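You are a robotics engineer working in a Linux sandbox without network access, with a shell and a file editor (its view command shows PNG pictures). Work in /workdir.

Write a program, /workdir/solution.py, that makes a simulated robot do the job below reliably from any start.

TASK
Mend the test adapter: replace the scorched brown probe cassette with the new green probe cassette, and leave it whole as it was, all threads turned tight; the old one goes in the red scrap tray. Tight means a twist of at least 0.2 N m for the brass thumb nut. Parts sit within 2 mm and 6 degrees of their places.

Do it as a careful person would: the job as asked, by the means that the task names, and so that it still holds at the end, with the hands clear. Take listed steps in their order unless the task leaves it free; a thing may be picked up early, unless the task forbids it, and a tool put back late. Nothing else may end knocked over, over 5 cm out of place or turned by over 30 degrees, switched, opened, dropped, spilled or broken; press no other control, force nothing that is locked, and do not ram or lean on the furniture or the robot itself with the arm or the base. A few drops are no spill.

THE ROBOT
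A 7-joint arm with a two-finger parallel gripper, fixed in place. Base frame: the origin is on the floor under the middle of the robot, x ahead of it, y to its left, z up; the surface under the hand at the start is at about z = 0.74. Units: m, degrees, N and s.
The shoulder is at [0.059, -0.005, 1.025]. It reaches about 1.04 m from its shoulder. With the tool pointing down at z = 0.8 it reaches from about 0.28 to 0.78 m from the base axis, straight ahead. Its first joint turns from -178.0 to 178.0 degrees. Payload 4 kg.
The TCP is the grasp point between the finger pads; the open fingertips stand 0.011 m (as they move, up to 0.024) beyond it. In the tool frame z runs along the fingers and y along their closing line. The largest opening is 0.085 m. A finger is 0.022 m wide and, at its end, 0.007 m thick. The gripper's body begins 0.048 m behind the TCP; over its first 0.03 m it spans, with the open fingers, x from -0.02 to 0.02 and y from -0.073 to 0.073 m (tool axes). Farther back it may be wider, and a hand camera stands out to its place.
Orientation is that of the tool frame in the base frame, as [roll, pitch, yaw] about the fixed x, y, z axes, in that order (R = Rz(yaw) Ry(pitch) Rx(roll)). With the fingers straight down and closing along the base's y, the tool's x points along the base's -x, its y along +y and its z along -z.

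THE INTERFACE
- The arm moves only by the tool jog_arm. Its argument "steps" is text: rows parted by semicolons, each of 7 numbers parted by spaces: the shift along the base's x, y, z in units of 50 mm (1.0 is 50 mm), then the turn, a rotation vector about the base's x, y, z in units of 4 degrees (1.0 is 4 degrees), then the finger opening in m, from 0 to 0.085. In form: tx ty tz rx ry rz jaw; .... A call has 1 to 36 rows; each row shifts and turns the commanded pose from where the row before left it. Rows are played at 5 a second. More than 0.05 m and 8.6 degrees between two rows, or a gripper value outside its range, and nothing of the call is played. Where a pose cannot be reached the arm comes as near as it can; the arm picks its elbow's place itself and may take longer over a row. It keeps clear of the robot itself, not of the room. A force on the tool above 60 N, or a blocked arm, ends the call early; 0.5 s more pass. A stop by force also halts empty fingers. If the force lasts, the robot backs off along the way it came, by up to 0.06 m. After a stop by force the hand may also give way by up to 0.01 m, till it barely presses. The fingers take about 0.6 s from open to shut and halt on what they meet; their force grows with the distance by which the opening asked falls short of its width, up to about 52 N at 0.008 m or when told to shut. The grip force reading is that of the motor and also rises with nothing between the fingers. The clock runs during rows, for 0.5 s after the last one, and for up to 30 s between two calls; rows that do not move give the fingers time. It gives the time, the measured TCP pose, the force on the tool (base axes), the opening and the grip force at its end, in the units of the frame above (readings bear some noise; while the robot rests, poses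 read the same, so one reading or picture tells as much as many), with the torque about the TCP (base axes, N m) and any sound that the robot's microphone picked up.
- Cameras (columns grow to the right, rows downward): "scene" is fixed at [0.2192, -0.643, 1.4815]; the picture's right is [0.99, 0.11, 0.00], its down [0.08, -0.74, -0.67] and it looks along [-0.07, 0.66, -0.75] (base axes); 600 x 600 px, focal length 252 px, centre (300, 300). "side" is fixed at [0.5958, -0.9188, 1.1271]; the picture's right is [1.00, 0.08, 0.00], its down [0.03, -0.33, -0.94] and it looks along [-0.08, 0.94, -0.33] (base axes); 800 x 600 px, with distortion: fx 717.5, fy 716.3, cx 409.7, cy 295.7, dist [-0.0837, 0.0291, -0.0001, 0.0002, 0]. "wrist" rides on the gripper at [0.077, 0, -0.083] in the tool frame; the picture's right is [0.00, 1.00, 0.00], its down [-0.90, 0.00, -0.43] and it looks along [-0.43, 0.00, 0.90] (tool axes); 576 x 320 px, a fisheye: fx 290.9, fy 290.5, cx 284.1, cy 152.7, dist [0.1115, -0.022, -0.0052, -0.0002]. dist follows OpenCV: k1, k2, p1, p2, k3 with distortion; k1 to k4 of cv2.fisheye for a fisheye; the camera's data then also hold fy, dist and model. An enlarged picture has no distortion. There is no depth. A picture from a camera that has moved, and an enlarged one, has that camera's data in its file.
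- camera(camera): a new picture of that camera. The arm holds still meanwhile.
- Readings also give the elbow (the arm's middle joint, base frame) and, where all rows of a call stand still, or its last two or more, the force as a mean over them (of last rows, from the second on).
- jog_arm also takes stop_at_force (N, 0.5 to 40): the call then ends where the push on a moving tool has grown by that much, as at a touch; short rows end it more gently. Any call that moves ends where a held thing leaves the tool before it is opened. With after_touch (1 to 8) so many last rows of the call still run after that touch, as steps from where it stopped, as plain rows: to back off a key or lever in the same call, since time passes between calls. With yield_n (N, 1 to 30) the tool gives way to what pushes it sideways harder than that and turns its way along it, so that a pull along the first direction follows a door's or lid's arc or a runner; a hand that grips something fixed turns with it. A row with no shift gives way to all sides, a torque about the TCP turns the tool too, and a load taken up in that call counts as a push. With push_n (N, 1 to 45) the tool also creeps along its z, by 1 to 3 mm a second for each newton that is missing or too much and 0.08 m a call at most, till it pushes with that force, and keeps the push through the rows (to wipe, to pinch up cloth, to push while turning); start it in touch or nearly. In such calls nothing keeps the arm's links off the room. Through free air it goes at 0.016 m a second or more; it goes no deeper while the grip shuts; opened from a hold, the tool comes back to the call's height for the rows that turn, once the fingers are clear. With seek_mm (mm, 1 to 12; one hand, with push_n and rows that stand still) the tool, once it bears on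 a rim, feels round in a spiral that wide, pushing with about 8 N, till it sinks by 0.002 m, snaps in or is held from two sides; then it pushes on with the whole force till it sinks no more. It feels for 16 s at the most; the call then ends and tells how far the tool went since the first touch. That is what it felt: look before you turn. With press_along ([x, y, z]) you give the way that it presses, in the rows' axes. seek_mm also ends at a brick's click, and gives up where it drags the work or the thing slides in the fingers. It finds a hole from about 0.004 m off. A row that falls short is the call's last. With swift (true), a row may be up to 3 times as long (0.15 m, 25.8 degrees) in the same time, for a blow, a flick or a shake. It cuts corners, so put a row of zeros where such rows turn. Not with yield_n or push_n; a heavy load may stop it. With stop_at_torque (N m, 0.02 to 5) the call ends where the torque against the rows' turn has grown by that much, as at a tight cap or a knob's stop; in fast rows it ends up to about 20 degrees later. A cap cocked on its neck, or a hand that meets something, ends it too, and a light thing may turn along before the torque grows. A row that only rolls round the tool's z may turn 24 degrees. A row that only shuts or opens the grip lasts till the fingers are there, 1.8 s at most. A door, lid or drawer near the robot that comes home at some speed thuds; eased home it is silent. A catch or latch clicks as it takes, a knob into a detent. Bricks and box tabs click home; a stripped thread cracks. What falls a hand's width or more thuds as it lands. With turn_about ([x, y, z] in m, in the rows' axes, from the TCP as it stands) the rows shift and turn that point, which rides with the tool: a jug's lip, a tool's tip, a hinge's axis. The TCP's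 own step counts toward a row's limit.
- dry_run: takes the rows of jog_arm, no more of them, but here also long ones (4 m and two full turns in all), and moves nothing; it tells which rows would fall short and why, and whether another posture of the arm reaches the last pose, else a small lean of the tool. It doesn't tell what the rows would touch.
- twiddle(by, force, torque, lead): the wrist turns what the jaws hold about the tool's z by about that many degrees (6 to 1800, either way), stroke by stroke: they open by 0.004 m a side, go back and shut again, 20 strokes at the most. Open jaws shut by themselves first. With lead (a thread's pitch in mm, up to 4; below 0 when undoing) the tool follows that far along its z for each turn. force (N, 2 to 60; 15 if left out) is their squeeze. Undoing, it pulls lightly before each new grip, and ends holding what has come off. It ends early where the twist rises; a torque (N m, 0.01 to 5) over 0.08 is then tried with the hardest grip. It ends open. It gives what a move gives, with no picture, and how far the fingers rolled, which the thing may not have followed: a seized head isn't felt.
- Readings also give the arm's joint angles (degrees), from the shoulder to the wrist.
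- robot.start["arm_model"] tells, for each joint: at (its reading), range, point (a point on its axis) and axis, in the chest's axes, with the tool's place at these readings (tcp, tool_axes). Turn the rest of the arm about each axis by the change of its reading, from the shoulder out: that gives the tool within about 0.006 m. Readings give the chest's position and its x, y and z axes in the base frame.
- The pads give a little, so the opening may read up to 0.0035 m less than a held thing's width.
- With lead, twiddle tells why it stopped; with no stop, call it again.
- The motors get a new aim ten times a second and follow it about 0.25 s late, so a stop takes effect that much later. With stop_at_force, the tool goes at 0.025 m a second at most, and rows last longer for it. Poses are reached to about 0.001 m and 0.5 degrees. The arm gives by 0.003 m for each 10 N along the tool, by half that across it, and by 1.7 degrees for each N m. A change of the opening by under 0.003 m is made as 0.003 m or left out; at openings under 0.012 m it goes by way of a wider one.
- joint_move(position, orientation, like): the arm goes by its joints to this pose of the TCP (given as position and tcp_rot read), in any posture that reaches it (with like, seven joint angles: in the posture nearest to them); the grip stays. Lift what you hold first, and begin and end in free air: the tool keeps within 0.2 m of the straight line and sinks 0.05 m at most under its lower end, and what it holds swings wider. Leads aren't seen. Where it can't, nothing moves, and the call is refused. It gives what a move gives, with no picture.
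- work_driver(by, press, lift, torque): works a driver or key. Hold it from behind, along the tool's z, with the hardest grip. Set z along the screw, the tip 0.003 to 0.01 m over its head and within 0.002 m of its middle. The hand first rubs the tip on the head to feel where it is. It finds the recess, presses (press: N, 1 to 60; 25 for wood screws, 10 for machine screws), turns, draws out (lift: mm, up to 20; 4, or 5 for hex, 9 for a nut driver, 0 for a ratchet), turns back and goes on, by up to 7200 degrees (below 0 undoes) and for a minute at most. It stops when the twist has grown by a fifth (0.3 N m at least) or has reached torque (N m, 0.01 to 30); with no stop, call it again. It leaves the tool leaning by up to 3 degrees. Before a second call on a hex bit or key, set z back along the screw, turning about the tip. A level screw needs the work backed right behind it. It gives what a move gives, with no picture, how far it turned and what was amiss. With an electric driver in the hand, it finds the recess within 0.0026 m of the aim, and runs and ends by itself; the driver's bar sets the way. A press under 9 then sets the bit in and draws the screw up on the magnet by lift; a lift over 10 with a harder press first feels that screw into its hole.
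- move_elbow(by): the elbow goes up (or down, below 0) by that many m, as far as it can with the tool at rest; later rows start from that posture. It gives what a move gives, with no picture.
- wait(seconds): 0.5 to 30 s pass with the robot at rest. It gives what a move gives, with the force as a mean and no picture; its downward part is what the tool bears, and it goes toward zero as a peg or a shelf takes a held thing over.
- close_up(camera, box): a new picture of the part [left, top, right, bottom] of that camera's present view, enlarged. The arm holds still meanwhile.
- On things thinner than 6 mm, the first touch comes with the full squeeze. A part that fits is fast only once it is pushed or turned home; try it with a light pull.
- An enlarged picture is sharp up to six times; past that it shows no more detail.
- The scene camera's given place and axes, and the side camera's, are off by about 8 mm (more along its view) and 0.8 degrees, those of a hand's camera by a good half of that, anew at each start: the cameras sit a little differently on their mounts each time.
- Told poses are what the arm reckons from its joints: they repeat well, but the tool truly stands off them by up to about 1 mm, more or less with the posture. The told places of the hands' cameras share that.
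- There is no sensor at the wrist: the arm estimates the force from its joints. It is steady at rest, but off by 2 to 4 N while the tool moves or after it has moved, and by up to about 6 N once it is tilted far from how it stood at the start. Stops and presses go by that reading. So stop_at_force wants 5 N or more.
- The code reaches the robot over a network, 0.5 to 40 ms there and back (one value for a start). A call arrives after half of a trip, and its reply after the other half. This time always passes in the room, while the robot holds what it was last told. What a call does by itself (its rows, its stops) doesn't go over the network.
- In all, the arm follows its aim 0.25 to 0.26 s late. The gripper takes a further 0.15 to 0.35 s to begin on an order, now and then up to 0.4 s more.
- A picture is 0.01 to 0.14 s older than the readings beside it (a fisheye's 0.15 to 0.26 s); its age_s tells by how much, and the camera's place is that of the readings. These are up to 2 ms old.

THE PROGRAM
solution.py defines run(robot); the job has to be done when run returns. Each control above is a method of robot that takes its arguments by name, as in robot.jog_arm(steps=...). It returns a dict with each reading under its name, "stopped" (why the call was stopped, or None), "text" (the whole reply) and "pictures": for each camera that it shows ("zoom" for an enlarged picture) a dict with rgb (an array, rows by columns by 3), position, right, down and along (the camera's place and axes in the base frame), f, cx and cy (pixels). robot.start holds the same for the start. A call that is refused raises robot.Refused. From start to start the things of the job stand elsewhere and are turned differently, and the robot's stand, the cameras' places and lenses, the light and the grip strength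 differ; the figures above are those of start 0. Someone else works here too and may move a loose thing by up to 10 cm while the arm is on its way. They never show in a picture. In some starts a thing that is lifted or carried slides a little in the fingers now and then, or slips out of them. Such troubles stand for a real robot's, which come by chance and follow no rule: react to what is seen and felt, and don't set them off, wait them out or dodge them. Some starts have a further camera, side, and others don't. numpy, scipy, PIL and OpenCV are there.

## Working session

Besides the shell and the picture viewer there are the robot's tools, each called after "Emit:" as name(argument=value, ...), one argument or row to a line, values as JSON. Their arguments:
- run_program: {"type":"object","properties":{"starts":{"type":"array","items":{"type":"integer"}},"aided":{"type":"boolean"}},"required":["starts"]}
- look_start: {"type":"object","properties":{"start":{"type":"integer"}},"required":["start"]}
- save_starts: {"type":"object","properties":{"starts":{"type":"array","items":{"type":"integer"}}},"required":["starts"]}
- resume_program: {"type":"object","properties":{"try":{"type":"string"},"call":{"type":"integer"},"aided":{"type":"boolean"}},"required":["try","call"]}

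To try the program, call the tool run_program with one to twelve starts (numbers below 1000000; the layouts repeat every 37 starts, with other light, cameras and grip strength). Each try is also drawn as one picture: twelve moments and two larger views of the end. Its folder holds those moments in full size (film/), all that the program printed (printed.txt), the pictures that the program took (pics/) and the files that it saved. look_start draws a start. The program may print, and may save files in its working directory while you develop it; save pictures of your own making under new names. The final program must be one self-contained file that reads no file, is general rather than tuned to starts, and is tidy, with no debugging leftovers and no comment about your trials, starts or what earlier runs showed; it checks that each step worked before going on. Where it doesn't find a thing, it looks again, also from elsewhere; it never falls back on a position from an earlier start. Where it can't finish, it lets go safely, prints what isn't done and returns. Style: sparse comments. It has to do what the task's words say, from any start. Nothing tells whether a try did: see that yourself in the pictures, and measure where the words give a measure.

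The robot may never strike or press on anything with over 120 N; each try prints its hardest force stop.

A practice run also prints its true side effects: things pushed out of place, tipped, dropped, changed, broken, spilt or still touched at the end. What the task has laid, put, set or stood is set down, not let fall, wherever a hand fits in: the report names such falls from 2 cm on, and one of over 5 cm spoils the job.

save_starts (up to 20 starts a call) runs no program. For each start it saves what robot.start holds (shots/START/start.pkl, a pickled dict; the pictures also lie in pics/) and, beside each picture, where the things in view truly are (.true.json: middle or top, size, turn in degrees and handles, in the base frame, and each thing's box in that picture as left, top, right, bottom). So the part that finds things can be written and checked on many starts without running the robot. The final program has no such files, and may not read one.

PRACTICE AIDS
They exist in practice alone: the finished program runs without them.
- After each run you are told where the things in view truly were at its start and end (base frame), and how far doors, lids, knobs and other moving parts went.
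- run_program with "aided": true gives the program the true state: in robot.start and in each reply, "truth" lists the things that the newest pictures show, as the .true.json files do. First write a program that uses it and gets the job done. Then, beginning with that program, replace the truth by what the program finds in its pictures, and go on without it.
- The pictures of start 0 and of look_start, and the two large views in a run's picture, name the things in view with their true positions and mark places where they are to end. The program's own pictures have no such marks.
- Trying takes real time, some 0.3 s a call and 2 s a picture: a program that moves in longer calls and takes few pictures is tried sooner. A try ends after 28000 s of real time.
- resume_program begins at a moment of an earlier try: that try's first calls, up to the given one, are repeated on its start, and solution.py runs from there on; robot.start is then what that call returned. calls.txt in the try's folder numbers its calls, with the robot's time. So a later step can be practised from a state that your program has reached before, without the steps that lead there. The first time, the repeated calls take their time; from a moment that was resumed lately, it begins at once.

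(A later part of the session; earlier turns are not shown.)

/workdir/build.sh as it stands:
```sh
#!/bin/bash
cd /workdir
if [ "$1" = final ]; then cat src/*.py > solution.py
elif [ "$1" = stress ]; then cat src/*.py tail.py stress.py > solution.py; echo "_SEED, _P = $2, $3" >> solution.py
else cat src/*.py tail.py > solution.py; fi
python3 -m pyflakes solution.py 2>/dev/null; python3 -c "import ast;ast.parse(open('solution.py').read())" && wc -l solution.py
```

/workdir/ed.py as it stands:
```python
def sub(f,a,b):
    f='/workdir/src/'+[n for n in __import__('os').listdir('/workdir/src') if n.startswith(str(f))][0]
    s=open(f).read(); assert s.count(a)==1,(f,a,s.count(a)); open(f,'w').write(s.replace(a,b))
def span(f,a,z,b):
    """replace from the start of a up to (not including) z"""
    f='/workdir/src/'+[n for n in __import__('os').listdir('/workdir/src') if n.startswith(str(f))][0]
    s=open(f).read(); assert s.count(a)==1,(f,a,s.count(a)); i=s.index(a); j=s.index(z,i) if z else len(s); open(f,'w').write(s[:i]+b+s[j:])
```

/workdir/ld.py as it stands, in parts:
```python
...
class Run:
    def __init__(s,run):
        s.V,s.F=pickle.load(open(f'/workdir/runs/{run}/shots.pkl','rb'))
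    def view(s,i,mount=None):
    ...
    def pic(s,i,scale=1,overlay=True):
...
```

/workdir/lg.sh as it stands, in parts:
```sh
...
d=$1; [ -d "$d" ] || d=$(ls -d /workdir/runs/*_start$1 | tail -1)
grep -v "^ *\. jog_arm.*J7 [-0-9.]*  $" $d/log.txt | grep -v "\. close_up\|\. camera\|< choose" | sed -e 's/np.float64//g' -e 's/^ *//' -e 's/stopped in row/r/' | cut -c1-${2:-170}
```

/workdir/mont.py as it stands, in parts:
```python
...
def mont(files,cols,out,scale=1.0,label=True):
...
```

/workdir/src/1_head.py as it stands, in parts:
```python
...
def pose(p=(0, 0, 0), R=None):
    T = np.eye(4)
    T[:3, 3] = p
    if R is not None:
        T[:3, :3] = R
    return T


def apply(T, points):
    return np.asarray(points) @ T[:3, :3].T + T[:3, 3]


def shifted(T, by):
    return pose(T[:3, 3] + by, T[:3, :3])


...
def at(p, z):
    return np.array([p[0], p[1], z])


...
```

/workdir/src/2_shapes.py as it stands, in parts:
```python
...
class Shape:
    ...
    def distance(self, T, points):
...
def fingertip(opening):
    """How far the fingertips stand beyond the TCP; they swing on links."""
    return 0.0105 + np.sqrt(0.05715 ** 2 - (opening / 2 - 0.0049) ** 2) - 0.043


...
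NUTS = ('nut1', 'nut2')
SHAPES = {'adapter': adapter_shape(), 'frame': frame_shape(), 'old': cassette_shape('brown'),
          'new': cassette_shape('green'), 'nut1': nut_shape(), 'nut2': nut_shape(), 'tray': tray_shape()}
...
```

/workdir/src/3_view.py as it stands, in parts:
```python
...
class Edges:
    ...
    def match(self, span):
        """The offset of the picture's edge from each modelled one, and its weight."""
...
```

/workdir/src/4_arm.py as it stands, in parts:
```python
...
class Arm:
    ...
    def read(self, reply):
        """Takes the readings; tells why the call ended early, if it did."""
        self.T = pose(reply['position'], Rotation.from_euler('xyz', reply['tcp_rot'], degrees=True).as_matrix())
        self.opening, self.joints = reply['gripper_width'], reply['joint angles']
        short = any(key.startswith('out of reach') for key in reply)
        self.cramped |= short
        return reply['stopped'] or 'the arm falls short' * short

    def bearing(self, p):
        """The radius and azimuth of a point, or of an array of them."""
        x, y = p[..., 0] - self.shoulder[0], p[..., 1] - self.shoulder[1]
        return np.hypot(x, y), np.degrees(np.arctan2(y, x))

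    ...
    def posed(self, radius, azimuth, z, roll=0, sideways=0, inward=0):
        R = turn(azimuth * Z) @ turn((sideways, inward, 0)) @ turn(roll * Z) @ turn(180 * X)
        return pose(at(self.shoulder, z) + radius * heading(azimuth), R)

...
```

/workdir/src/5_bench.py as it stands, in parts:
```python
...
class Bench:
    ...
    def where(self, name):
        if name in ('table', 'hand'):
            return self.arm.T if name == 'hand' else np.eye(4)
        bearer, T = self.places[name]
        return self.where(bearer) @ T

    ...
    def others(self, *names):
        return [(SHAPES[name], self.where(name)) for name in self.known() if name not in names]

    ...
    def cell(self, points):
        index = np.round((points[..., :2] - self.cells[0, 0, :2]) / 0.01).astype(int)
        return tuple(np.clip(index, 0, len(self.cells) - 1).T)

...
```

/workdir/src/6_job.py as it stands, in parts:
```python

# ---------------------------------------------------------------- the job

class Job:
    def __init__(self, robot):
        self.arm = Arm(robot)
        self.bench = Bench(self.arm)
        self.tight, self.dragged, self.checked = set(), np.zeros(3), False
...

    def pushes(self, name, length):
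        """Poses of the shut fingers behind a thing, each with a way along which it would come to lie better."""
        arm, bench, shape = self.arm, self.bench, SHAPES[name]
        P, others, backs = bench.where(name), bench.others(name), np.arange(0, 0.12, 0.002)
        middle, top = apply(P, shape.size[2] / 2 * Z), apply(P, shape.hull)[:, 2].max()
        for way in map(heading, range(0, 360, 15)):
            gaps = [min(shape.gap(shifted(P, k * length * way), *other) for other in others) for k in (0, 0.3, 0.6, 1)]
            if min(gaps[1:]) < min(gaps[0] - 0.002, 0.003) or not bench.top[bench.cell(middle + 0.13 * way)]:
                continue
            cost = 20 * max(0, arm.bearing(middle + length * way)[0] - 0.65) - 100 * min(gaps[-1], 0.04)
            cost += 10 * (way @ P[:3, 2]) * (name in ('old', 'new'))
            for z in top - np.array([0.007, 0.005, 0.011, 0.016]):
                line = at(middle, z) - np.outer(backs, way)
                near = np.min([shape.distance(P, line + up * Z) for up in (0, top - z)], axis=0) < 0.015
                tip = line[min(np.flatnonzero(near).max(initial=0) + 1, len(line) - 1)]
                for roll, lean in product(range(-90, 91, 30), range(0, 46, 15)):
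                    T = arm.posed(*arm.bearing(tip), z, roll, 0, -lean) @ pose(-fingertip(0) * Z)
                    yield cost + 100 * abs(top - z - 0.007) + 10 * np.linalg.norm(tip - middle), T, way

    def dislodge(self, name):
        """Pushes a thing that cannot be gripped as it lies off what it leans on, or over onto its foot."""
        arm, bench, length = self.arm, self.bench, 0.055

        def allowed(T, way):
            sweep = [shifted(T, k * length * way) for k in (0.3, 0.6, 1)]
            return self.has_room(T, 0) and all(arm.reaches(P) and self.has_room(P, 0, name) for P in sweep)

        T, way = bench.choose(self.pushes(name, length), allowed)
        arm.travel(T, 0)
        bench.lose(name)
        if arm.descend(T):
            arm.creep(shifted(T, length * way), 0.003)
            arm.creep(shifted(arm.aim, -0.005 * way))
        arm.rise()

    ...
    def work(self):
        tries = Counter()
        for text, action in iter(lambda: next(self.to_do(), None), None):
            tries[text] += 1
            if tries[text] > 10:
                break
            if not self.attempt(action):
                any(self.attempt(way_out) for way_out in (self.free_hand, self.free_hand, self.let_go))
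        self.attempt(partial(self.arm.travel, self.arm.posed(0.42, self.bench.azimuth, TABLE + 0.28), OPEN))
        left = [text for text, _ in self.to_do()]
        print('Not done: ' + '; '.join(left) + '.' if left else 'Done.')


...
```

View /workdir/tmp/a.png

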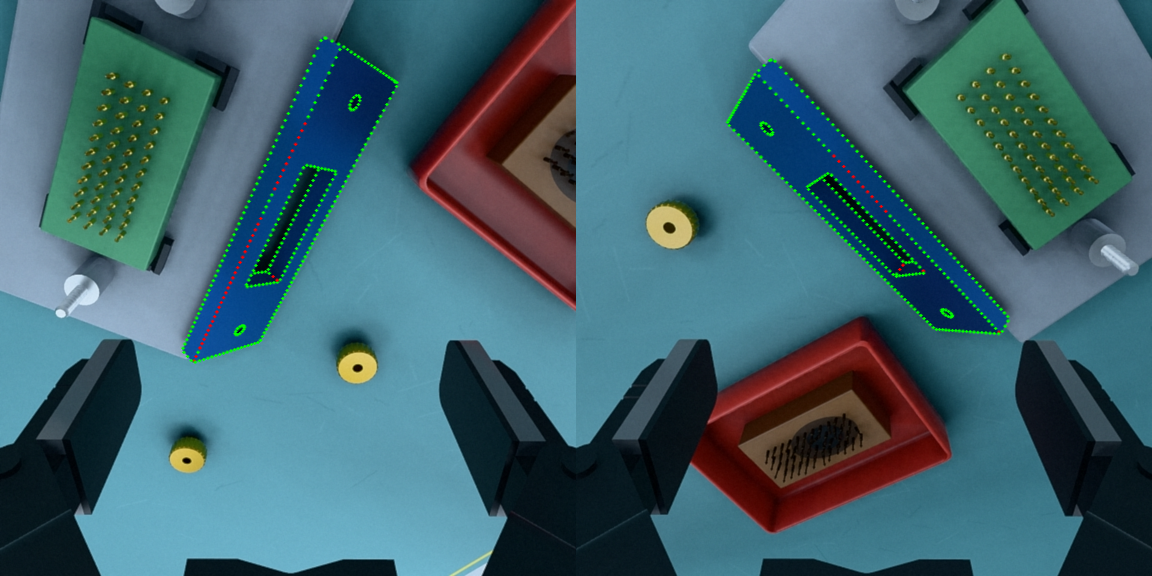

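```bash
cd /workdir && python3 - <<'EOF'
from ed import *
span(6,"    def pushes(self","    def dislodge",'''    def pushes(self, name, length):
        """Poses of the shut fingers behind a thing, each with a way along which it would come to lie better."""
        arm, bench, shape = self.arm, self.bench, SHAPES[name]
        P, backs = bench.where(name), np.arange(0, 0.12, 0.002)
        middle, top = apply(P, shape.size[2] / 2 * Z), apply(P, shape.hull)[:, 2].max()

        def gap(shift, *but):
            return min(shape.gap(shifted(P, shift), *other) for other in bench.others(name, *but))

        for way in map(heading, range(0, 360, 15)):
            gaps = [gap(k * length * way, *NUTS) for k in (0, 0.3, 0.6, 1)]
            if min(gaps[1:]) < min(gaps[0] - 0.002, 0.003) or not bench.top[bench.cell(middle + 0.13 * way)]:
                continue
            cost = 20 * max(0, arm.bearing(middle + length * way)[0] - 0.65) - 100 * min(gap(length * way), 0.03)
            cost += 10 * (way @ P[:3, 2]) * (name in ('old', 'new'))
            for z in top - np.array([0.007, 0.005, 0.011, 0.016]):
                line = at(middle, z) - np.outer(backs, way)
                off = np.min([shape.distance(P, line + up * Z) for up in (0, top - z)], axis=0)
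                start, touch = (np.flatnonzero(off < d).max(initial=0) + 1 for d in (0.015, 0.005))
                for roll, lean in product(range(-90, 91, 30), range(0, 46, 15)) if start - touch < 8 else ():
                    T = arm.posed(*arm.bearing(line[start]), z, roll, 0, -lean) @ pose(-fingertip(0) * Z)
                    yield cost + 100 * abs(top - z - 0.007) + 30 * backs[start], T, way

''')
sub(6,"if tries[text] > 10:","if tries[text] > TRIES:")
sub(6,'''# ---------------------------------------------------------------- the job

''','''# ---------------------------------------------------------------- the job

TRIES = 10


''')
EOF
echo "TRIES = 6" >> stress.py; ./build.sh stress 1 0.8
```

```text
1625 solution.py
```

Emit:
run_program(
  starts=[3,4,6,7,8,10,12,15,23,36],
  aided=true,
)

```text
start 3: the program ran to its end; ended at 1682 s after 630 calls; force stops 0; side effects: none; picture: runs/016_start3/film.png
truly, at the start (base frame, m): grey test adapter middle [0.611, 0.009, 0.778], turned -135.0 degrees; green probe cassette middle [0.673, 0.264, 0.755], turned -2.0 degrees; blue clamping frame middle [0.612, 0.009, 0.799], turned -135.0 degrees; brass thumb nut middle [0.658, 0.055, 0.812], turned -135.0 degrees; brass thumb nut middle [0.565, -0.038, 0.812], turned -135.0 degrees; scorched brown probe cassette middle [0.612, 0.009, 0.789], turned -135.0 degrees; red scrap tray top [0.575, -0.24, 0.744], turned -90.0 degrees; red scrap tray middle [0.575, -0.24, 0.755], turned -90.0 degrees
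truly, at the end (base frame, m): grey test adapter middle [0.611, 0.009, 0.778], turned -135.0 degrees; green probe cassette middle [0.612, 0.008, 0.789], turned 44.0 degrees; blue clamping frame middle [0.613, 0.008, 0.799], turned -135.0 degrees; brass thumb nut middle [0.659, 0.055, 0.812], turned -19.0 degrees; brass thumb nut middle [0.573, -0.043, 0.818], turned 90.0 degrees; scorched brown probe cassette middle [0.577, -0.245, 0.759], turned 91.0 degrees; red scrap tray top [0.577, -0.245, 0.744], turned -89.0 degrees; red scrap tray middle [0.577, -0.245, 0.755], turned -89.0 degrees; leaflet middle [0.873, 0.006, 0.873], turned -84.0 degrees
Trouble: let fall on purpose.
Trouble: let fall on purpose.
Trouble: no way to reach it.
Trouble: let fall on purpose.
Trouble: no way to reach it.
Trouble: let fall on purpose.
Trouble: no way to reach it.
Trouble: let fall on purpose.
Trouble: let fall on purpose.
Trouble: the thumb nut is not where it should be.
Trouble: no way to reach it.
Trouble: no way to reach it.
Trouble: no way to reach it.
Trouble: no way to reach it.
Trouble: no way to reach it.
Trouble: no way to reach it.
Trouble: the thumb nut is not where it should be.
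Not done: find the thumb nut; put on the second nut; tighten the second nut; check the work.
real 659 s, 135 views

start 4: the program ran to its end; ended at 1573 s after 579 calls; force stops 0; side effects: none; picture: runs/016_start4/film.png
truly, at the start (base frame, m): grey test adapter middle [0.681, -0.07, 0.778], turned -67.0 degrees; green probe cassette middle [0.7, 0.116, 0.755], turned 30.0 degrees; blue clamping frame middle [0.682, -0.07, 0.799], turned -67.0 degrees; brass thumb nut middle [0.656, -0.009, 0.812], turned -67.0 degrees; brass thumb nut middle [0.707, -0.131, 0.812], turned -67.0 degrees; scorched brown probe cassette middle [0.682, -0.07, 0.789], turned -67.0 degrees; red scrap tray top [0.575, -0.29, 0.744], turned -90.0 degrees; red scrap tray middle [0.575, -0.29, 0.755], turned -90.0 degrees
truly, at the end (base frame, m): grey test adapter middle [0.681, -0.07, 0.778], turned -67.0 degrees; green probe cassette middle [0.682, -0.07, 0.789], turned -67.0 degrees; blue clamping frame middle [0.682, -0.069, 0.799], turned -67.0 degrees; brass thumb nut middle [0.656, -0.009, 0.812], turned -88.0 degrees; brass thumb nut middle [0.522, -0.155, 0.753], turned 114.0 degrees; scorched brown probe cassette middle [0.576, -0.289, 0.759], turned -90.0 degrees; red scrap tray top [0.575, -0.291, 0.744], turned -90.0 degrees; red scrap tray middle [0.575, -0.291, 0.755], turned -90.0 degrees
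Trouble: let fall on purpose.
Trouble: let fall on purpose.
Trouble: let fall on purpose.
Trouble: stopped in row 5: the held thing left the tool; the commanded pose is now the measured one.
Trouble: let fall on purpose.
Trouble: let fall on purpose.
Trouble: the thumb nut is not between the fingers.
Trouble: the thumb nut is not where it should be.
Trouble: the thumb nut is not where it should be.
Trouble: no way to reach it.
Trouble: the thumb nut is not where it should be.
Trouble: the thumb nut is not where it should be.
Trouble: the thumb nut is not where it should be.
Not done: find the thumb nut; put on the second nut; tighten the second nut; check the work.
real 618 s, 136 views

start 6: the program ran to its end; ended at 1578 s after 570 calls; force stops 0; side effects: none; picture: runs/016_start6/film.png
truly, at the start (base frame, m): grey test adapter middle [0.581, 0.261, 0.778], turned -46.0 degrees; green probe cassette middle [0.471, 0.58, 0.755], turned -95.0 degrees; blue clamping frame middle [0.581, 0.261, 0.799], turned -46.0 degrees; brass thumb nut middle [0.535, 0.309, 0.812], turned -46.0 degrees; brass thumb nut middle [0.627, 0.214, 0.812], turned -46.0 degrees; scorched brown probe cassette middle [0.581, 0.261, 0.789], turned -46.0 degrees; red scrap tray top [0.617, 0.497, 0.744], turned -68.0 degrees
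truly, at the end (base frame, m): grey test adapter middle [0.581, 0.261, 0.778], turned -46.0 degrees; green probe cassette middle [0.581, 0.261, 0.789], turned 134.0 degrees; blue clamping frame middle [0.581, 0.262, 0.799], turned -46.0 degrees; brass thumb nut middle [0.535, 0.308, 0.812], turned -113.0 degrees; brass thumb nut middle [0.67, 0.272, 0.752], turned 10.0 degrees; scorched brown probe cassette middle [0.622, 0.483, 0.759], turned -68.0 degrees; red scrap tray top [0.617, 0.497, 0.744], turned -68.0 degrees
Trouble: let fall on purpose.
Trouble: let fall on purpose.
Trouble: stopped in row 6: the held thing left the tool; the commanded pose is now the measured one.
Trouble: stopped in row 6: the held thing left the tool; the commanded pose is now the measured one.
Trouble: stopped in row 6: the held thing left the tool; the commanded pose is now the measured one.
Trouble: let fall on purpose.
Trouble: the thumb nut is not where it should be.
Trouble: the thumb nut is not between the fingers.
Trouble: no way to reach it.
Trouble: no way to reach it.
Trouble: the thumb nut is not where it should be.
Not done: put on the second nut; tighten the second nut; check the work.
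real 617 s, 131 views

start 7: the program ran to its end; ended at 113 s after 66 calls; force stops 0; side effects: none; picture: runs/016_start7/film.png
truly, at the start (base frame, m): grey test adapter middle [0.135, 0.687, 0.778], turned -8.0 degrees; green probe cassette middle [0.251, 0.456, 0.755], turned 123.0 degrees; blue clamping frame middle [0.135, 0.688, 0.799], turned -8.0 degrees; brass thumb nut middle [0.069, 0.698, 0.812], turned -8.0 degrees; brass thumb nut middle [0.2, 0.678, 0.812], turned -8.0 degrees; scorched brown probe cassette middle [0.135, 0.688, 0.789], turned -8.0 degrees; red scrap tray top [0.39, 0.575, 0.744], turned 0.0 degrees
truly, at the end (base frame, m): grey test adapter middle [0.135, 0.687, 0.778], turned -8.0 degrees; green probe cassette middle [0.251, 0.456, 0.755], turned 123.0 degrees; blue clamping frame middle [0.135, 0.688, 0.799], turned -8.0 degrees; brass thumb nut middle [0.069, 0.698, 0.812], turned -8.0 degrees; brass thumb nut middle [0.2, 0.678, 0.812], turned -8.0 degrees; scorched brown probe cassette middle [0.135, 0.688, 0.789], turned -8.0 degrees; red scrap tray top [0.39, 0.575, 0.744], turned 0.0 degrees
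Trouble: the arm falls short.
Trouble: the arm falls short.
Trouble: the arm falls short.
Trouble: the arm falls short.
Trouble: the arm falls short.
Trouble: the arm falls short.
Trouble: it found no way there; nothing moved.
Not done: find the things and mend the adapter.
real 30 s, 12 views

start 8: the program ran to its end; ended at 1226 s after 419 calls; force stops 0; side effects: none; picture: runs/016_start8/film.png
truly, at the start (base frame, m): grey test adapter middle [0.538, 0.052, 0.778], turned -58.0 degrees; green probe cassette middle [0.722, 0.159, 0.755], turned 62.0 degrees; blue clamping frame middle [0.539, 0.053, 0.799], turned -58.0 degrees; brass thumb nut middle [0.503, 0.109, 0.812], turned -58.0 degrees; brass thumb nut middle [0.574, -0.003, 0.812], turned -58.0 degrees; scorched brown probe cassette middle [0.539, 0.053, 0.789], turned -58.0 degrees; red scrap tray top [0.575, -0.19, 0.744], turned -90.0 degrees; red scrap tray middle [0.575, -0.19, 0.755], turned -90.0 degrees
truly, at the end (base frame, m): 
Trouble: let fall on purpose.
Trouble: let fall on purpose.
Trouble: let fall on purpose.
Trouble: let fall on purpose.
Trouble: let fall on purpose.
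Trouble: the fingers missed the clamping frame.
Trouble: no way to reach it.
Trouble: no way to reach it.
Trouble: the fingers missed the clamping frame.
Trouble: the arm falls short.
Trouble: no way to reach it.
Trouble: no way to reach it.
Not done: find the clamping frame; put the clamping frame in place; put on the first nut; tighten the first nut; put on the second nut; tighten the second nut; check the work.
real 567 s, 94 views

start 10: the program ran to its end; ended at 992 s after 323 calls; force stops 0; side effects: none; picture: runs/016_start10/film.png
truly, at the start (base frame, m): grey test adapter middle [0.445, 0.443, 0.778], turned 3.0 degrees; green probe cassette middle [0.191, 0.551, 0.755], turned -5.0 degrees; blue clamping frame middle [0.445, 0.444, 0.799], turned 3.0 degrees; brass thumb nut middle [0.379, 0.44, 0.812], turned 3.0 degrees; brass thumb nut middle [0.511, 0.448, 0.812], turned 3.0 degrees; scorched brown probe cassette middle [0.445, 0.444, 0.789], turned 3.0 degrees; red scrap tray top [0.612, 0.272, 0.744], turned -45.0 degrees; red scrap tray middle [0.612, 0.272, 0.755], turned -45.0 degrees
truly, at the end (base frame, m): grey test adapter middle [0.445, 0.443, 0.778], turned 3.0 degrees; green probe cassette middle [0.444, 0.444, 0.789], turned -177.0 degrees; blue clamping frame middle [0.445, 0.444, 0.799], turned 3.0 degrees; brass thumb nut middle [0.25, 0.43, 0.748], turned 41.0 degrees; brass thumb nut middle [0.676, 0.247, 0.756], turned -12.0 degrees; scorched brown probe cassette middle [0.614, 0.271, 0.759], turned -45.0 degrees; red scrap tray top [0.613, 0.271, 0.744], turned -45.0 degrees; red scrap tray middle [0.613, 0.271, 0.755], turned -45.0 degrees
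Trouble: let fall on purpose.
Trouble: let fall on purpose.
Trouble: let fall on purpose.
Trouble: let fall on purpose.
Trouble: no way to reach it.
Trouble: no way to reach it.
Trouble: no way to reach it.
Trouble: no way to reach it.
Trouble: no way to reach it.
Trouble: no way to reach it.
Not done: put on the first nut; tighten the first nut; put on the second nut; tighten the second nut; check the work.
real 415 s, 69 views

start 12: the program ran to its end; ended at 1604 s after 688 calls; force stops 0; side effects: none; picture: runs/016_start12/film.png
truly, at the start (base frame, m): grey test adapter middle [0.485, 0.289, 0.778], turned -16.0 degrees; green probe cassette middle [0.635, 0.423, 0.755], turned 145.0 degrees; blue clamping frame middle [0.485, 0.289, 0.799], turned -16.0 degrees; brass thumb nut middle [0.421, 0.307, 0.812], turned -16.0 degrees; brass thumb nut middle [0.549, 0.272, 0.812], turned -16.0 degrees; scorched brown probe cassette middle [0.485, 0.289, 0.789], turned -16.0 degrees; red scrap tray top [0.753, 0.202, 0.744], turned -45.0 degrees
truly, at the end (base frame, m): 
Trouble: let fall on purpose.
Trouble: the brown cassette does not go into the tray.
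Trouble: stopped in row 5: the held thing left the tool; the commanded pose is now the measured one.
Trouble: the brown cassette does not go into the tray.
Trouble: there is no free place on the table.
Trouble: there is no free place on the table.
Trouble: the brown cassette does not go into the tray.
Trouble: there is no free place on the table.
Trouble: stopped in row 3: the held thing left the tool; the commanded pose is now the measured one.
Trouble: the brown cassette does not go into the tray.
Trouble: there is no free place on the table.
Trouble: there is no free place on the table.
Trouble: the brown cassette does not go into the tray.
Trouble: stopped in row 5: the held thing left the tool; the commanded pose is now the measured one.
Not done: put the brown cassette in the tray; put the green cassette in place; put the clamping frame in place; put on the first nut; tighten the first nut; put on the second nut; tighten the second nut; check the work.
real 606 s, 136 views

start 15: the program ran to its end; ended at 1139 s after 428 calls; force stops 0; side effects: none; picture: runs/016_start15/film.png
truly, at the start (base frame, m): grey test adapter middle [0.518, -0.127, 0.778], turned -76.0 degrees; green probe cassette middle [0.553, 0.075, 0.755], turned -48.0 degrees; blue clamping frame middle [0.519, -0.127, 0.799], turned -76.0 degrees; brass thumb nut middle [0.503, -0.063, 0.812], turned -76.0 degrees; brass thumb nut middle [0.535, -0.191, 0.812], turned -76.0 degrees; scorched brown probe cassette middle [0.519, -0.127, 0.789], turned -76.0 degrees; red scrap tray top [0.575, -0.34, 0.744], turned -90.0 degrees; red scrap tray middle [0.575, -0.34, 0.755], turned -90.0 degrees; leaflet middle [0.811, -0.281, 0.873], turned -69.0 degrees
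truly, at the end (base frame, m): grey test adapter middle [0.518, -0.127, 0.778], turned -76.0 degrees; green probe cassette middle [0.518, -0.127, 0.789], turned -76.0 degrees; blue clamping frame middle [0.519, -0.126, 0.799], turned -76.0 degrees; brass thumb nut middle [0.48, -0.02, 0.753], turned -174.0 degrees; brass thumb nut middle [0.606, -0.17, 0.748], turned -29.0 degrees; scorched brown probe cassette middle [0.575, -0.341, 0.759], turned -90.0 degrees; red scrap tray top [0.575, -0.34, 0.744], turned -90.0 degrees; red scrap tray middle [0.575, -0.34, 0.755], turned -90.0 degrees; leaflet middle [0.818, -0.279, 0.873], turned -71.0 degrees
Trouble: let fall on purpose.
Trouble: let fall on purpose.
Trouble: let fall on purpose.
Trouble: the clamping frame is not where it should be.
Trouble: the clamping frame does not show in the fingers.
Trouble: let fall on purpose.
Trouble: let fall on purpose.
Trouble: the thumb nut is not where it should be.
Trouble: the thumb nut is not where it should be.
Trouble: the thumb nut is not where it should be.
Trouble: let fall on purpose.
Trouble: no way to reach it.
Trouble: no way to reach it.
Not done: put on the first nut; tighten the first nut; put on the second nut; tighten the second nut; check the work.
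real 483 s, 106 views

start 23: the program ran to its end; ended at 618 s after 144 calls; force stops 0; side effects: none; picture: runs/016_start23/film.png
truly, at the start (base frame, m): grey test adapter middle [0.563, 0.33, 0.778], turned -10.0 degrees; green probe cassette middle [0.6, 0.622, 0.755], turned 19.0 degrees; blue clamping frame middle [0.563, 0.331, 0.799], turned -10.0 degrees; brass thumb nut middle [0.498, 0.342, 0.812], turned -10.0 degrees; brass thumb nut middle [0.628, 0.32, 0.812], turned -10.0 degrees; scorched brown probe cassette middle [0.563, 0.331, 0.789], turned -10.0 degrees; red scrap tray top [0.753, 0.202, 0.744], turned -45.0 degrees
truly, at the end (base frame, m): grey test adapter middle [0.563, 0.33, 0.778], turned -10.0 degrees; green probe cassette middle [0.6, 0.622, 0.755], turned 19.0 degrees; blue clamping frame middle [0.631, 0.25, 0.765], turned 25.0 degrees; brass thumb nut middle [0.371, 0.351, 0.748], turned -167.0 degrees; brass thumb nut middle [0.572, 0.171, 0.748], turned -51.0 degrees; scorched brown probe cassette middle [0.563, 0.331, 0.789], turned -10.0 degrees; red scrap tray top [0.754, 0.201, 0.744], turned -45.0 degrees
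Trouble: stopped in row 6: the held thing left the tool; the commanded pose is now the measured one.
Trouble: no way to reach it.
Trouble: no way to reach it.
Trouble: no way to reach it.
Trouble: no way to reach it.
Trouble: no way to reach it.
Not done: take off the frame; put the brown cassette in the tray; put the green cassette in place; put the clamping frame in place; put on the first nut; tighten the first nut; put on the second nut; tighten the second nut; check the work.
real 233 s, 26 views

start 36: the program ran to its end; ended at 1268 s after 494 calls; force stops 0; side effects: none; picture: runs/016_start36/film.png
truly, at the start (base frame, m): grey test adapter middle [0.499, 0.455, 0.778], turned 5.0 degrees; green probe cassette middle [0.582, 0.634, 0.755], turned -59.0 degrees; blue clamping frame middle [0.499, 0.455, 0.799], turned 5.0 degrees; brass thumb nut middle [0.433, 0.45, 0.812], turned 5.0 degrees; brass thumb nut middle [0.564, 0.461, 0.812], turned 5.0 degrees; scorched brown probe cassette middle [0.499, 0.455, 0.789], turned 5.0 degrees; red scrap tray top [0.682, 0.343, 0.744], turned -45.0 degrees; red scrap tray middle [0.682, 0.343, 0.755], turned -45.0 degrees
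truly, at the end (base frame, m): grey test adapter middle [0.499, 0.455, 0.778], turned 5.0 degrees; green probe cassette middle [0.499, 0.455, 0.789], turned -175.0 degrees; blue clamping frame middle [0.499, 0.456, 0.799], turned 5.0 degrees; brass thumb nut middle [0.309, 0.43, 0.748], turned 34.0 degrees; brass thumb nut middle [0.51, 0.301, 0.748], turned -160.0 degrees; scorched brown probe cassette middle [0.682, 0.343, 0.759], turned -44.0 degrees; red scrap tray top [0.681, 0.343, 0.744], turned -45.0 degrees; red scrap tray middle [0.681, 0.343, 0.755], turned -45.0 degrees
Trouble: let fall on purpose.
Trouble: no way to reach it.
Trouble: no way to reach it.
Trouble: no way to reach it.
Trouble: let fall on purpose.
Trouble: let fall on purpose.
Trouble: let fall on purpose.
Trouble: let fall on purpose.
Trouble: let fall on purpose.
Trouble: no way to reach it.
Trouble: no way to reach it.
Trouble: no way to reach it.
Trouble: no way to reach it.
Trouble: no way to reach it.
Trouble: no way to reach it.
Trouble: no way to reach it.
Trouble: no way to reach it.
Trouble: no way to reach it.
Trouble: no way to reach it.
Not done: find the thumb nut; put on the first nut; tighten the first nut; put on the second nut; tighten the second nut; check the work.
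real 500 s, 105 views
```

```bash
cd /workdir && cat > ev.py <<'EOF'
"""compact event log: python3 ev.py run [from_line [to_line]]"""
import sys,re,glob
run=sys.argv[1]
d=sorted(glob.glob(f'/workdir/runs/*_start{run}'))[-1] if run.isdigit() else f'/workdir/runs/{run}'
L=open(d+'/log.txt').read().split('\n')
a=int(sys.argv[2]) if len(sys.argv)>2 else 0; b=int(sys.argv[3]) if len(sys.argv)>3 else len(L)
truth={}; lastfit=''; lastex=None; cur=None
for i,l in enumerate(L):
    s=l.strip().replace('np.float64','')
    out=None
    if s.startswith('TRUTH'): truth[s.split()[1]]=s.split(None,2)[2]
    elif s.startswith('fit'): lastfit=re.sub(r' \(\d+\.\ds\)| n \d+','',s)
    elif s.startswith('DROP'): out=s[:10]
    elif s.startswith('> recognise'): cur=s.split()[2]
    elif s.startswith('< recognise'): out=f"rec {cur} {s.split()[3]} {lastfit[4:].split(' d ')[0]} TRUTH {truth.get(cur[:3] if cur.startswith('nut') else cur)}"
    elif s.startswith('!'):
        ex=s.split(None,2)[2]
        if (ex,i-1)!=lastex and 'purpose' not in ex: out=s[:80]+('  | '+lastfit[4:] if 'where it should' in ex or 'between' in ex or 'show in' in ex else '')
        lastex=(ex,i)
    elif re.match(r'> (take_off|put_on|scrap|dislodge|park|check|drag|tighten|let_go)',s): out=s
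    elif s.startswith('> release'): out=s
    elif 'out of reach' in s: out='OOR '+s.split('arm can')[1][:110]
    elif s.startswith('Traceback') or 'Error' in s: out=s
    if out and a<=i<=b: print(i,out[:200])
EOF
python3 ev.py 7; grep -n "out of reach" -B3 runs/016_start7/log.txt | head -8 | cut -c1-230; echo; python3 ev.py 23 | tail -12;  echo; python3 ev.py 36 | awk 'NR>3'
```

```text
16 OOR ': "row 13 (row 13: the arm would meet the robot's body; short by 0.018 m and 2.0 degrees)"}
17 ! survey Trouble('the arm falls short')
30 OOR ': "row 13 (row 13: the arm would meet the robot's body; short by 0.02 m and 3.0 degrees)"}
31 ! survey Trouble('the arm falls short')
45 OOR ': "row 13 (row 13: the arm would meet the robot's body; short by 0.02 m and 3.0 degrees)"}
46 ! survey Trouble('the arm falls short')
57 OOR ': "row 13 (row 13: the arm would meet the robot's body; short by 0.02 m and 2.0 degrees)"}
58 ! survey Trouble('the arm falls short')
70 OOR ': "row 13 (row 13: the arm would meet the robot's body; short by 0.02 m and 3.0 degrees)"}
71 ! survey Trouble('the arm falls short')
83 OOR ': "row 13 (row 13: the arm would meet the robot's body; short by 0.02 m and 3.0 degrees)"}
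84 ! survey Trouble('the arm falls short')
14-  . jog_arm 3 t 14.0 [0.2769, 0.3957, 1.0697] [179.8, -34.8, 61.4] F [-1.3, -0.1, 0.3] w 0.0853 J3 12.8 J7 -1.2  
15-  . jog_arm 3 t 15.1 [0.2763, 0.394, 1.07] [179.8, -34.8, 61.4] F [-0.9, -0.6, 0.5] w 0.0853 J3 12.8 J7 -1.2  
16-  . camera v1
17:  . jog_arm 18 t 20.1 [-0.0764, 0.4281, 1.07] [179.6, -34.7, 107.9] F [-0.8, 0.0, 1.5] w 0.0853 J3 41.8 J7 -7.1  {'out of reach, approached as far as the arm can': "row 13 (row 13: the arm would meet the robot's body; short by 
--
28-  . jog_arm 3 t 32.5 [0.2751, 0.3955, 1.0702] [-179.9, -35.4, 61.5] F [-1.8, 1.2, -0.2] w 0.0853 J3 11.4 J7 -0.5  
29-  . jog_arm 3 t 33.6 [0.2751, 0.3956, 1.0703] [179.9, -34.7, 61.6] F [-1.7, -0.1, 1.7] w 0.0853 J3 11.3 J7 -0.7  
30-  . camera v3

283 > take_off frame
286 ! choose NoWay('no way to reach it')
288 > dislodge frame
289 ! choose NoWay('no way to reach it')
296 > take_off frame
299 ! choose NoWay('no way to reach it')
301 > dislodge frame
302 ! choose NoWay('no way to reach it')
309 > take_off frame
312 ! choose NoWay('no way to reach it')
314 > dislodge frame
315 ! choose NoWay('no way to reach it')

126 > take_off nut1
152 > park nut1
153 ! choose NoWay('no way to reach it')
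158 > park nut1
159 ! choose NoWay('no way to reach it')
164 > park nut1
165 ! choose NoWay('no way to reach it')
168 > let_go
200 rec nut1 True [v20 v21] brass score 0.69 <0.5285 0.6003 0.7363 y-4.4 t33.9> TRUTH [([0.433, 0.45, 0.812], 5.0, 0), ([0.523, 0.596, 0.748], -123.0, 180)]
201 > take_off nut2
261 > park nut2
279 > release nut2 <0.3100 0.4300 0.7400 y-120.2 t0.0> table
286 > take_off frame
322 DROP frame
350 rec frame True [v34 v35] blue score 0.94 <0.6959 0.2142 0.7403 y36.1 t0.1> TRUTH [([0.696, 0.213, 0.745], 36.0, 0)]
351 > scrap
392 DROP old <
418 rec old True [v42 v43] brown score 0.98 <0.5949 0.3828 0.7728 y165.4 t4.8> TRUTH [([0.595, 0.38, 0.788], -15.0, 5)]
419 > scrap
475 > release old <0.6826 0.3450 0.7440 y-44.6 t0.0> tray
484 > put_on new
515 DROP new <
541 rec new True [v55 v56] green score 0.94 <0.5431 0.3454 0.7404 y85.4 t0.4> TRUTH [([0.543, 0.344, 0.755], -95.0, 0)]
542 > put_on new
591 > release new <0.4986 0.4561 0.7740 y5.3 t0.0> adapter
599 > put_on frame
638 DROP frame
665 rec frame True [v68 v69] blue score 0.95 <0.6103 0.4079 0.7738 y14.1 t3.5> TRUTH [([0.61, 0.407, 0.778], 14.0, 4)]
666 > put_on frame
720 > release frame <0.4988 0.4563 0.7940 y5.4 t0.0> adapter
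728 > put_on nut1
762 DROP nut1 
790 rec nut1 True [v81 v82] brass score 0.75 <0.6909 0.4410 0.7615 y0.4 t-0.9> TRUTH [([0.309, 0.43, 0.748], 34.0, 0), ([0.691, 0.439, 0.748], -132.0, 180)]
791 > put_on nut1
820 ! choose NoWay('no way to reach it')
825 > park nut1
826 ! choose NoWay('no way to reach it')
831 > park nut1
832 ! choose NoWay('no way to reach it')
835 > let_go
862 rec nut1 True [v88 v89] brass score 0.71 <0.6914 0.4400 0.7609 y1.7 t-1.0> TRUTH [([0.309, 0.43, 0.748], 34.0, 0), ([0.691, 0.438, 0.748], -131.0, 180)]
863 > put_on nut1
893 ! choose NoWay('no way to reach it')
898 > park nut1
899 ! choose NoWay('no way to reach it')
904 > park nut1
905 ! choose NoWay('no way to reach it')
908 > let_go
933 rec nut1 True [v95 v96] brass score 0.72 <0.6967 0.4389 0.7362 y-1.3 t31.2> TRUTH [([0.309, 0.43, 0.748], 34.0, 0), ([0.691, 0.439, 0.748], -131.0, 180)]
934 > put_on nut1
937 ! choose NoWay('no way to reach it')
939 > dislodge nut1
954 ! take NoWay('no way to reach it')
978 rec nut1 True [v99 v100] brass score 0.73 <0.6628 0.4708 0.7359 y-8.4 t35.4> TRUTH [([0.309, 0.43, 0.748], 34.0, 0), ([0.666, 0.475, 0.748], -143.0, 180)]
979 > put_on nut1
1007 ! choose NoWay('no way to reach it')
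1012 > park nut1
1021 ! choose NoWay('no way to reach it')
1027 > park nut1
1028 ! choose NoWay('no way to reach it')
1031 > let_go
```

```bash
cd /workdir && python3 ev.py 23 | grep "rec "; sed -n 140,154p runs/016_start36/log.txt | cut -c1-170; python3 - <<'EOF'
from ld import *
A=Run('016_start23'); B=Run('016_start36')
ims=[A.pic(len(A.V)-2),A.pic(len(A.V)-1),B.pic(81,overlay=False),B.pic(82,overlay=False),B.pic(95),cv2.resize(cv2.imread('start0/pics/000_scene.png'),(576,576))]
mont(ims,3,'tmp/a.png',0.8,label=False)
EOF
```

```text
256 rec frame True [v24 v25] blue score 0.98 <0.6300 0.2545 0.7631 y24.9 t56.1> TRUTH [([0.631, 0.25, 0.765], 25.0, 56)]
      fit [v16] brass n 3 score 0.86 <0.5223 0.5966 0.7604 y0.6 t-0.0> d [-0.9, 0.1, 0.0] (0.0s)
      . jog_arm 3 t 322.8 [0.5128, 0.5902, 0.7656] [179.8, -50.2, 30.1] F [0.5, 0.1, 0.4] w 0.0248 J3 40.6 J7 -56.8  
    > lift nut1 <0.5223 0.5966 0.7604 y0.6 t-0.0>
      . jog_arm 12 8 t 325.7 [0.5122, 0.5905, 0.7934] [179.8, -50.2, 30.1] F [-1.9, -0.5, 0.0] w 0.0248 J3 40.1 J7 -55.5  
          TRUTH nut [([0.433, 0.45, 0.812], 5.0, 0), ([0.522, 0.596, 0.776], -123.0, 180)]
      . jog_arm 9 12 t 328.0 [0.5121, 0.5903, 0.8232] [179.8, -50.2, 30.1] F [-0.5, -0.1, 0.9] w 0.0248 J3 39.4 J7 -54.0  
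          TRUTH nut [([0.433, 0.45, 0.812], 5.0, 0), ([0.522, 0.596, 0.806], -123.0, 180)]
      . jog_arm 10 12 t 330.6 [0.5122, 0.59, 0.8583] [179.8, -50.1, 30.1] F [0.4, 0.1, 0.2] w 0.0248 J3 38.5 J7 -52.1  
          TRUTH nut [([0.433, 0.45, 0.812], 5.0, 0), ([0.522, 0.596, 0.841], -123.0, 180)]
      . close_up v17
        fit [v17] brass n 105 score 0.91 <0.5214 0.5959 0.8549 y29.9 t-0.1> d [-0.7, 0.2, 1.8] (0.0s)
      < feel v17 = 0.001983 (0.0s)
    < lift = True (2.9s)
  > park nut1
    ! choose NoWay('no way to reach it')
```

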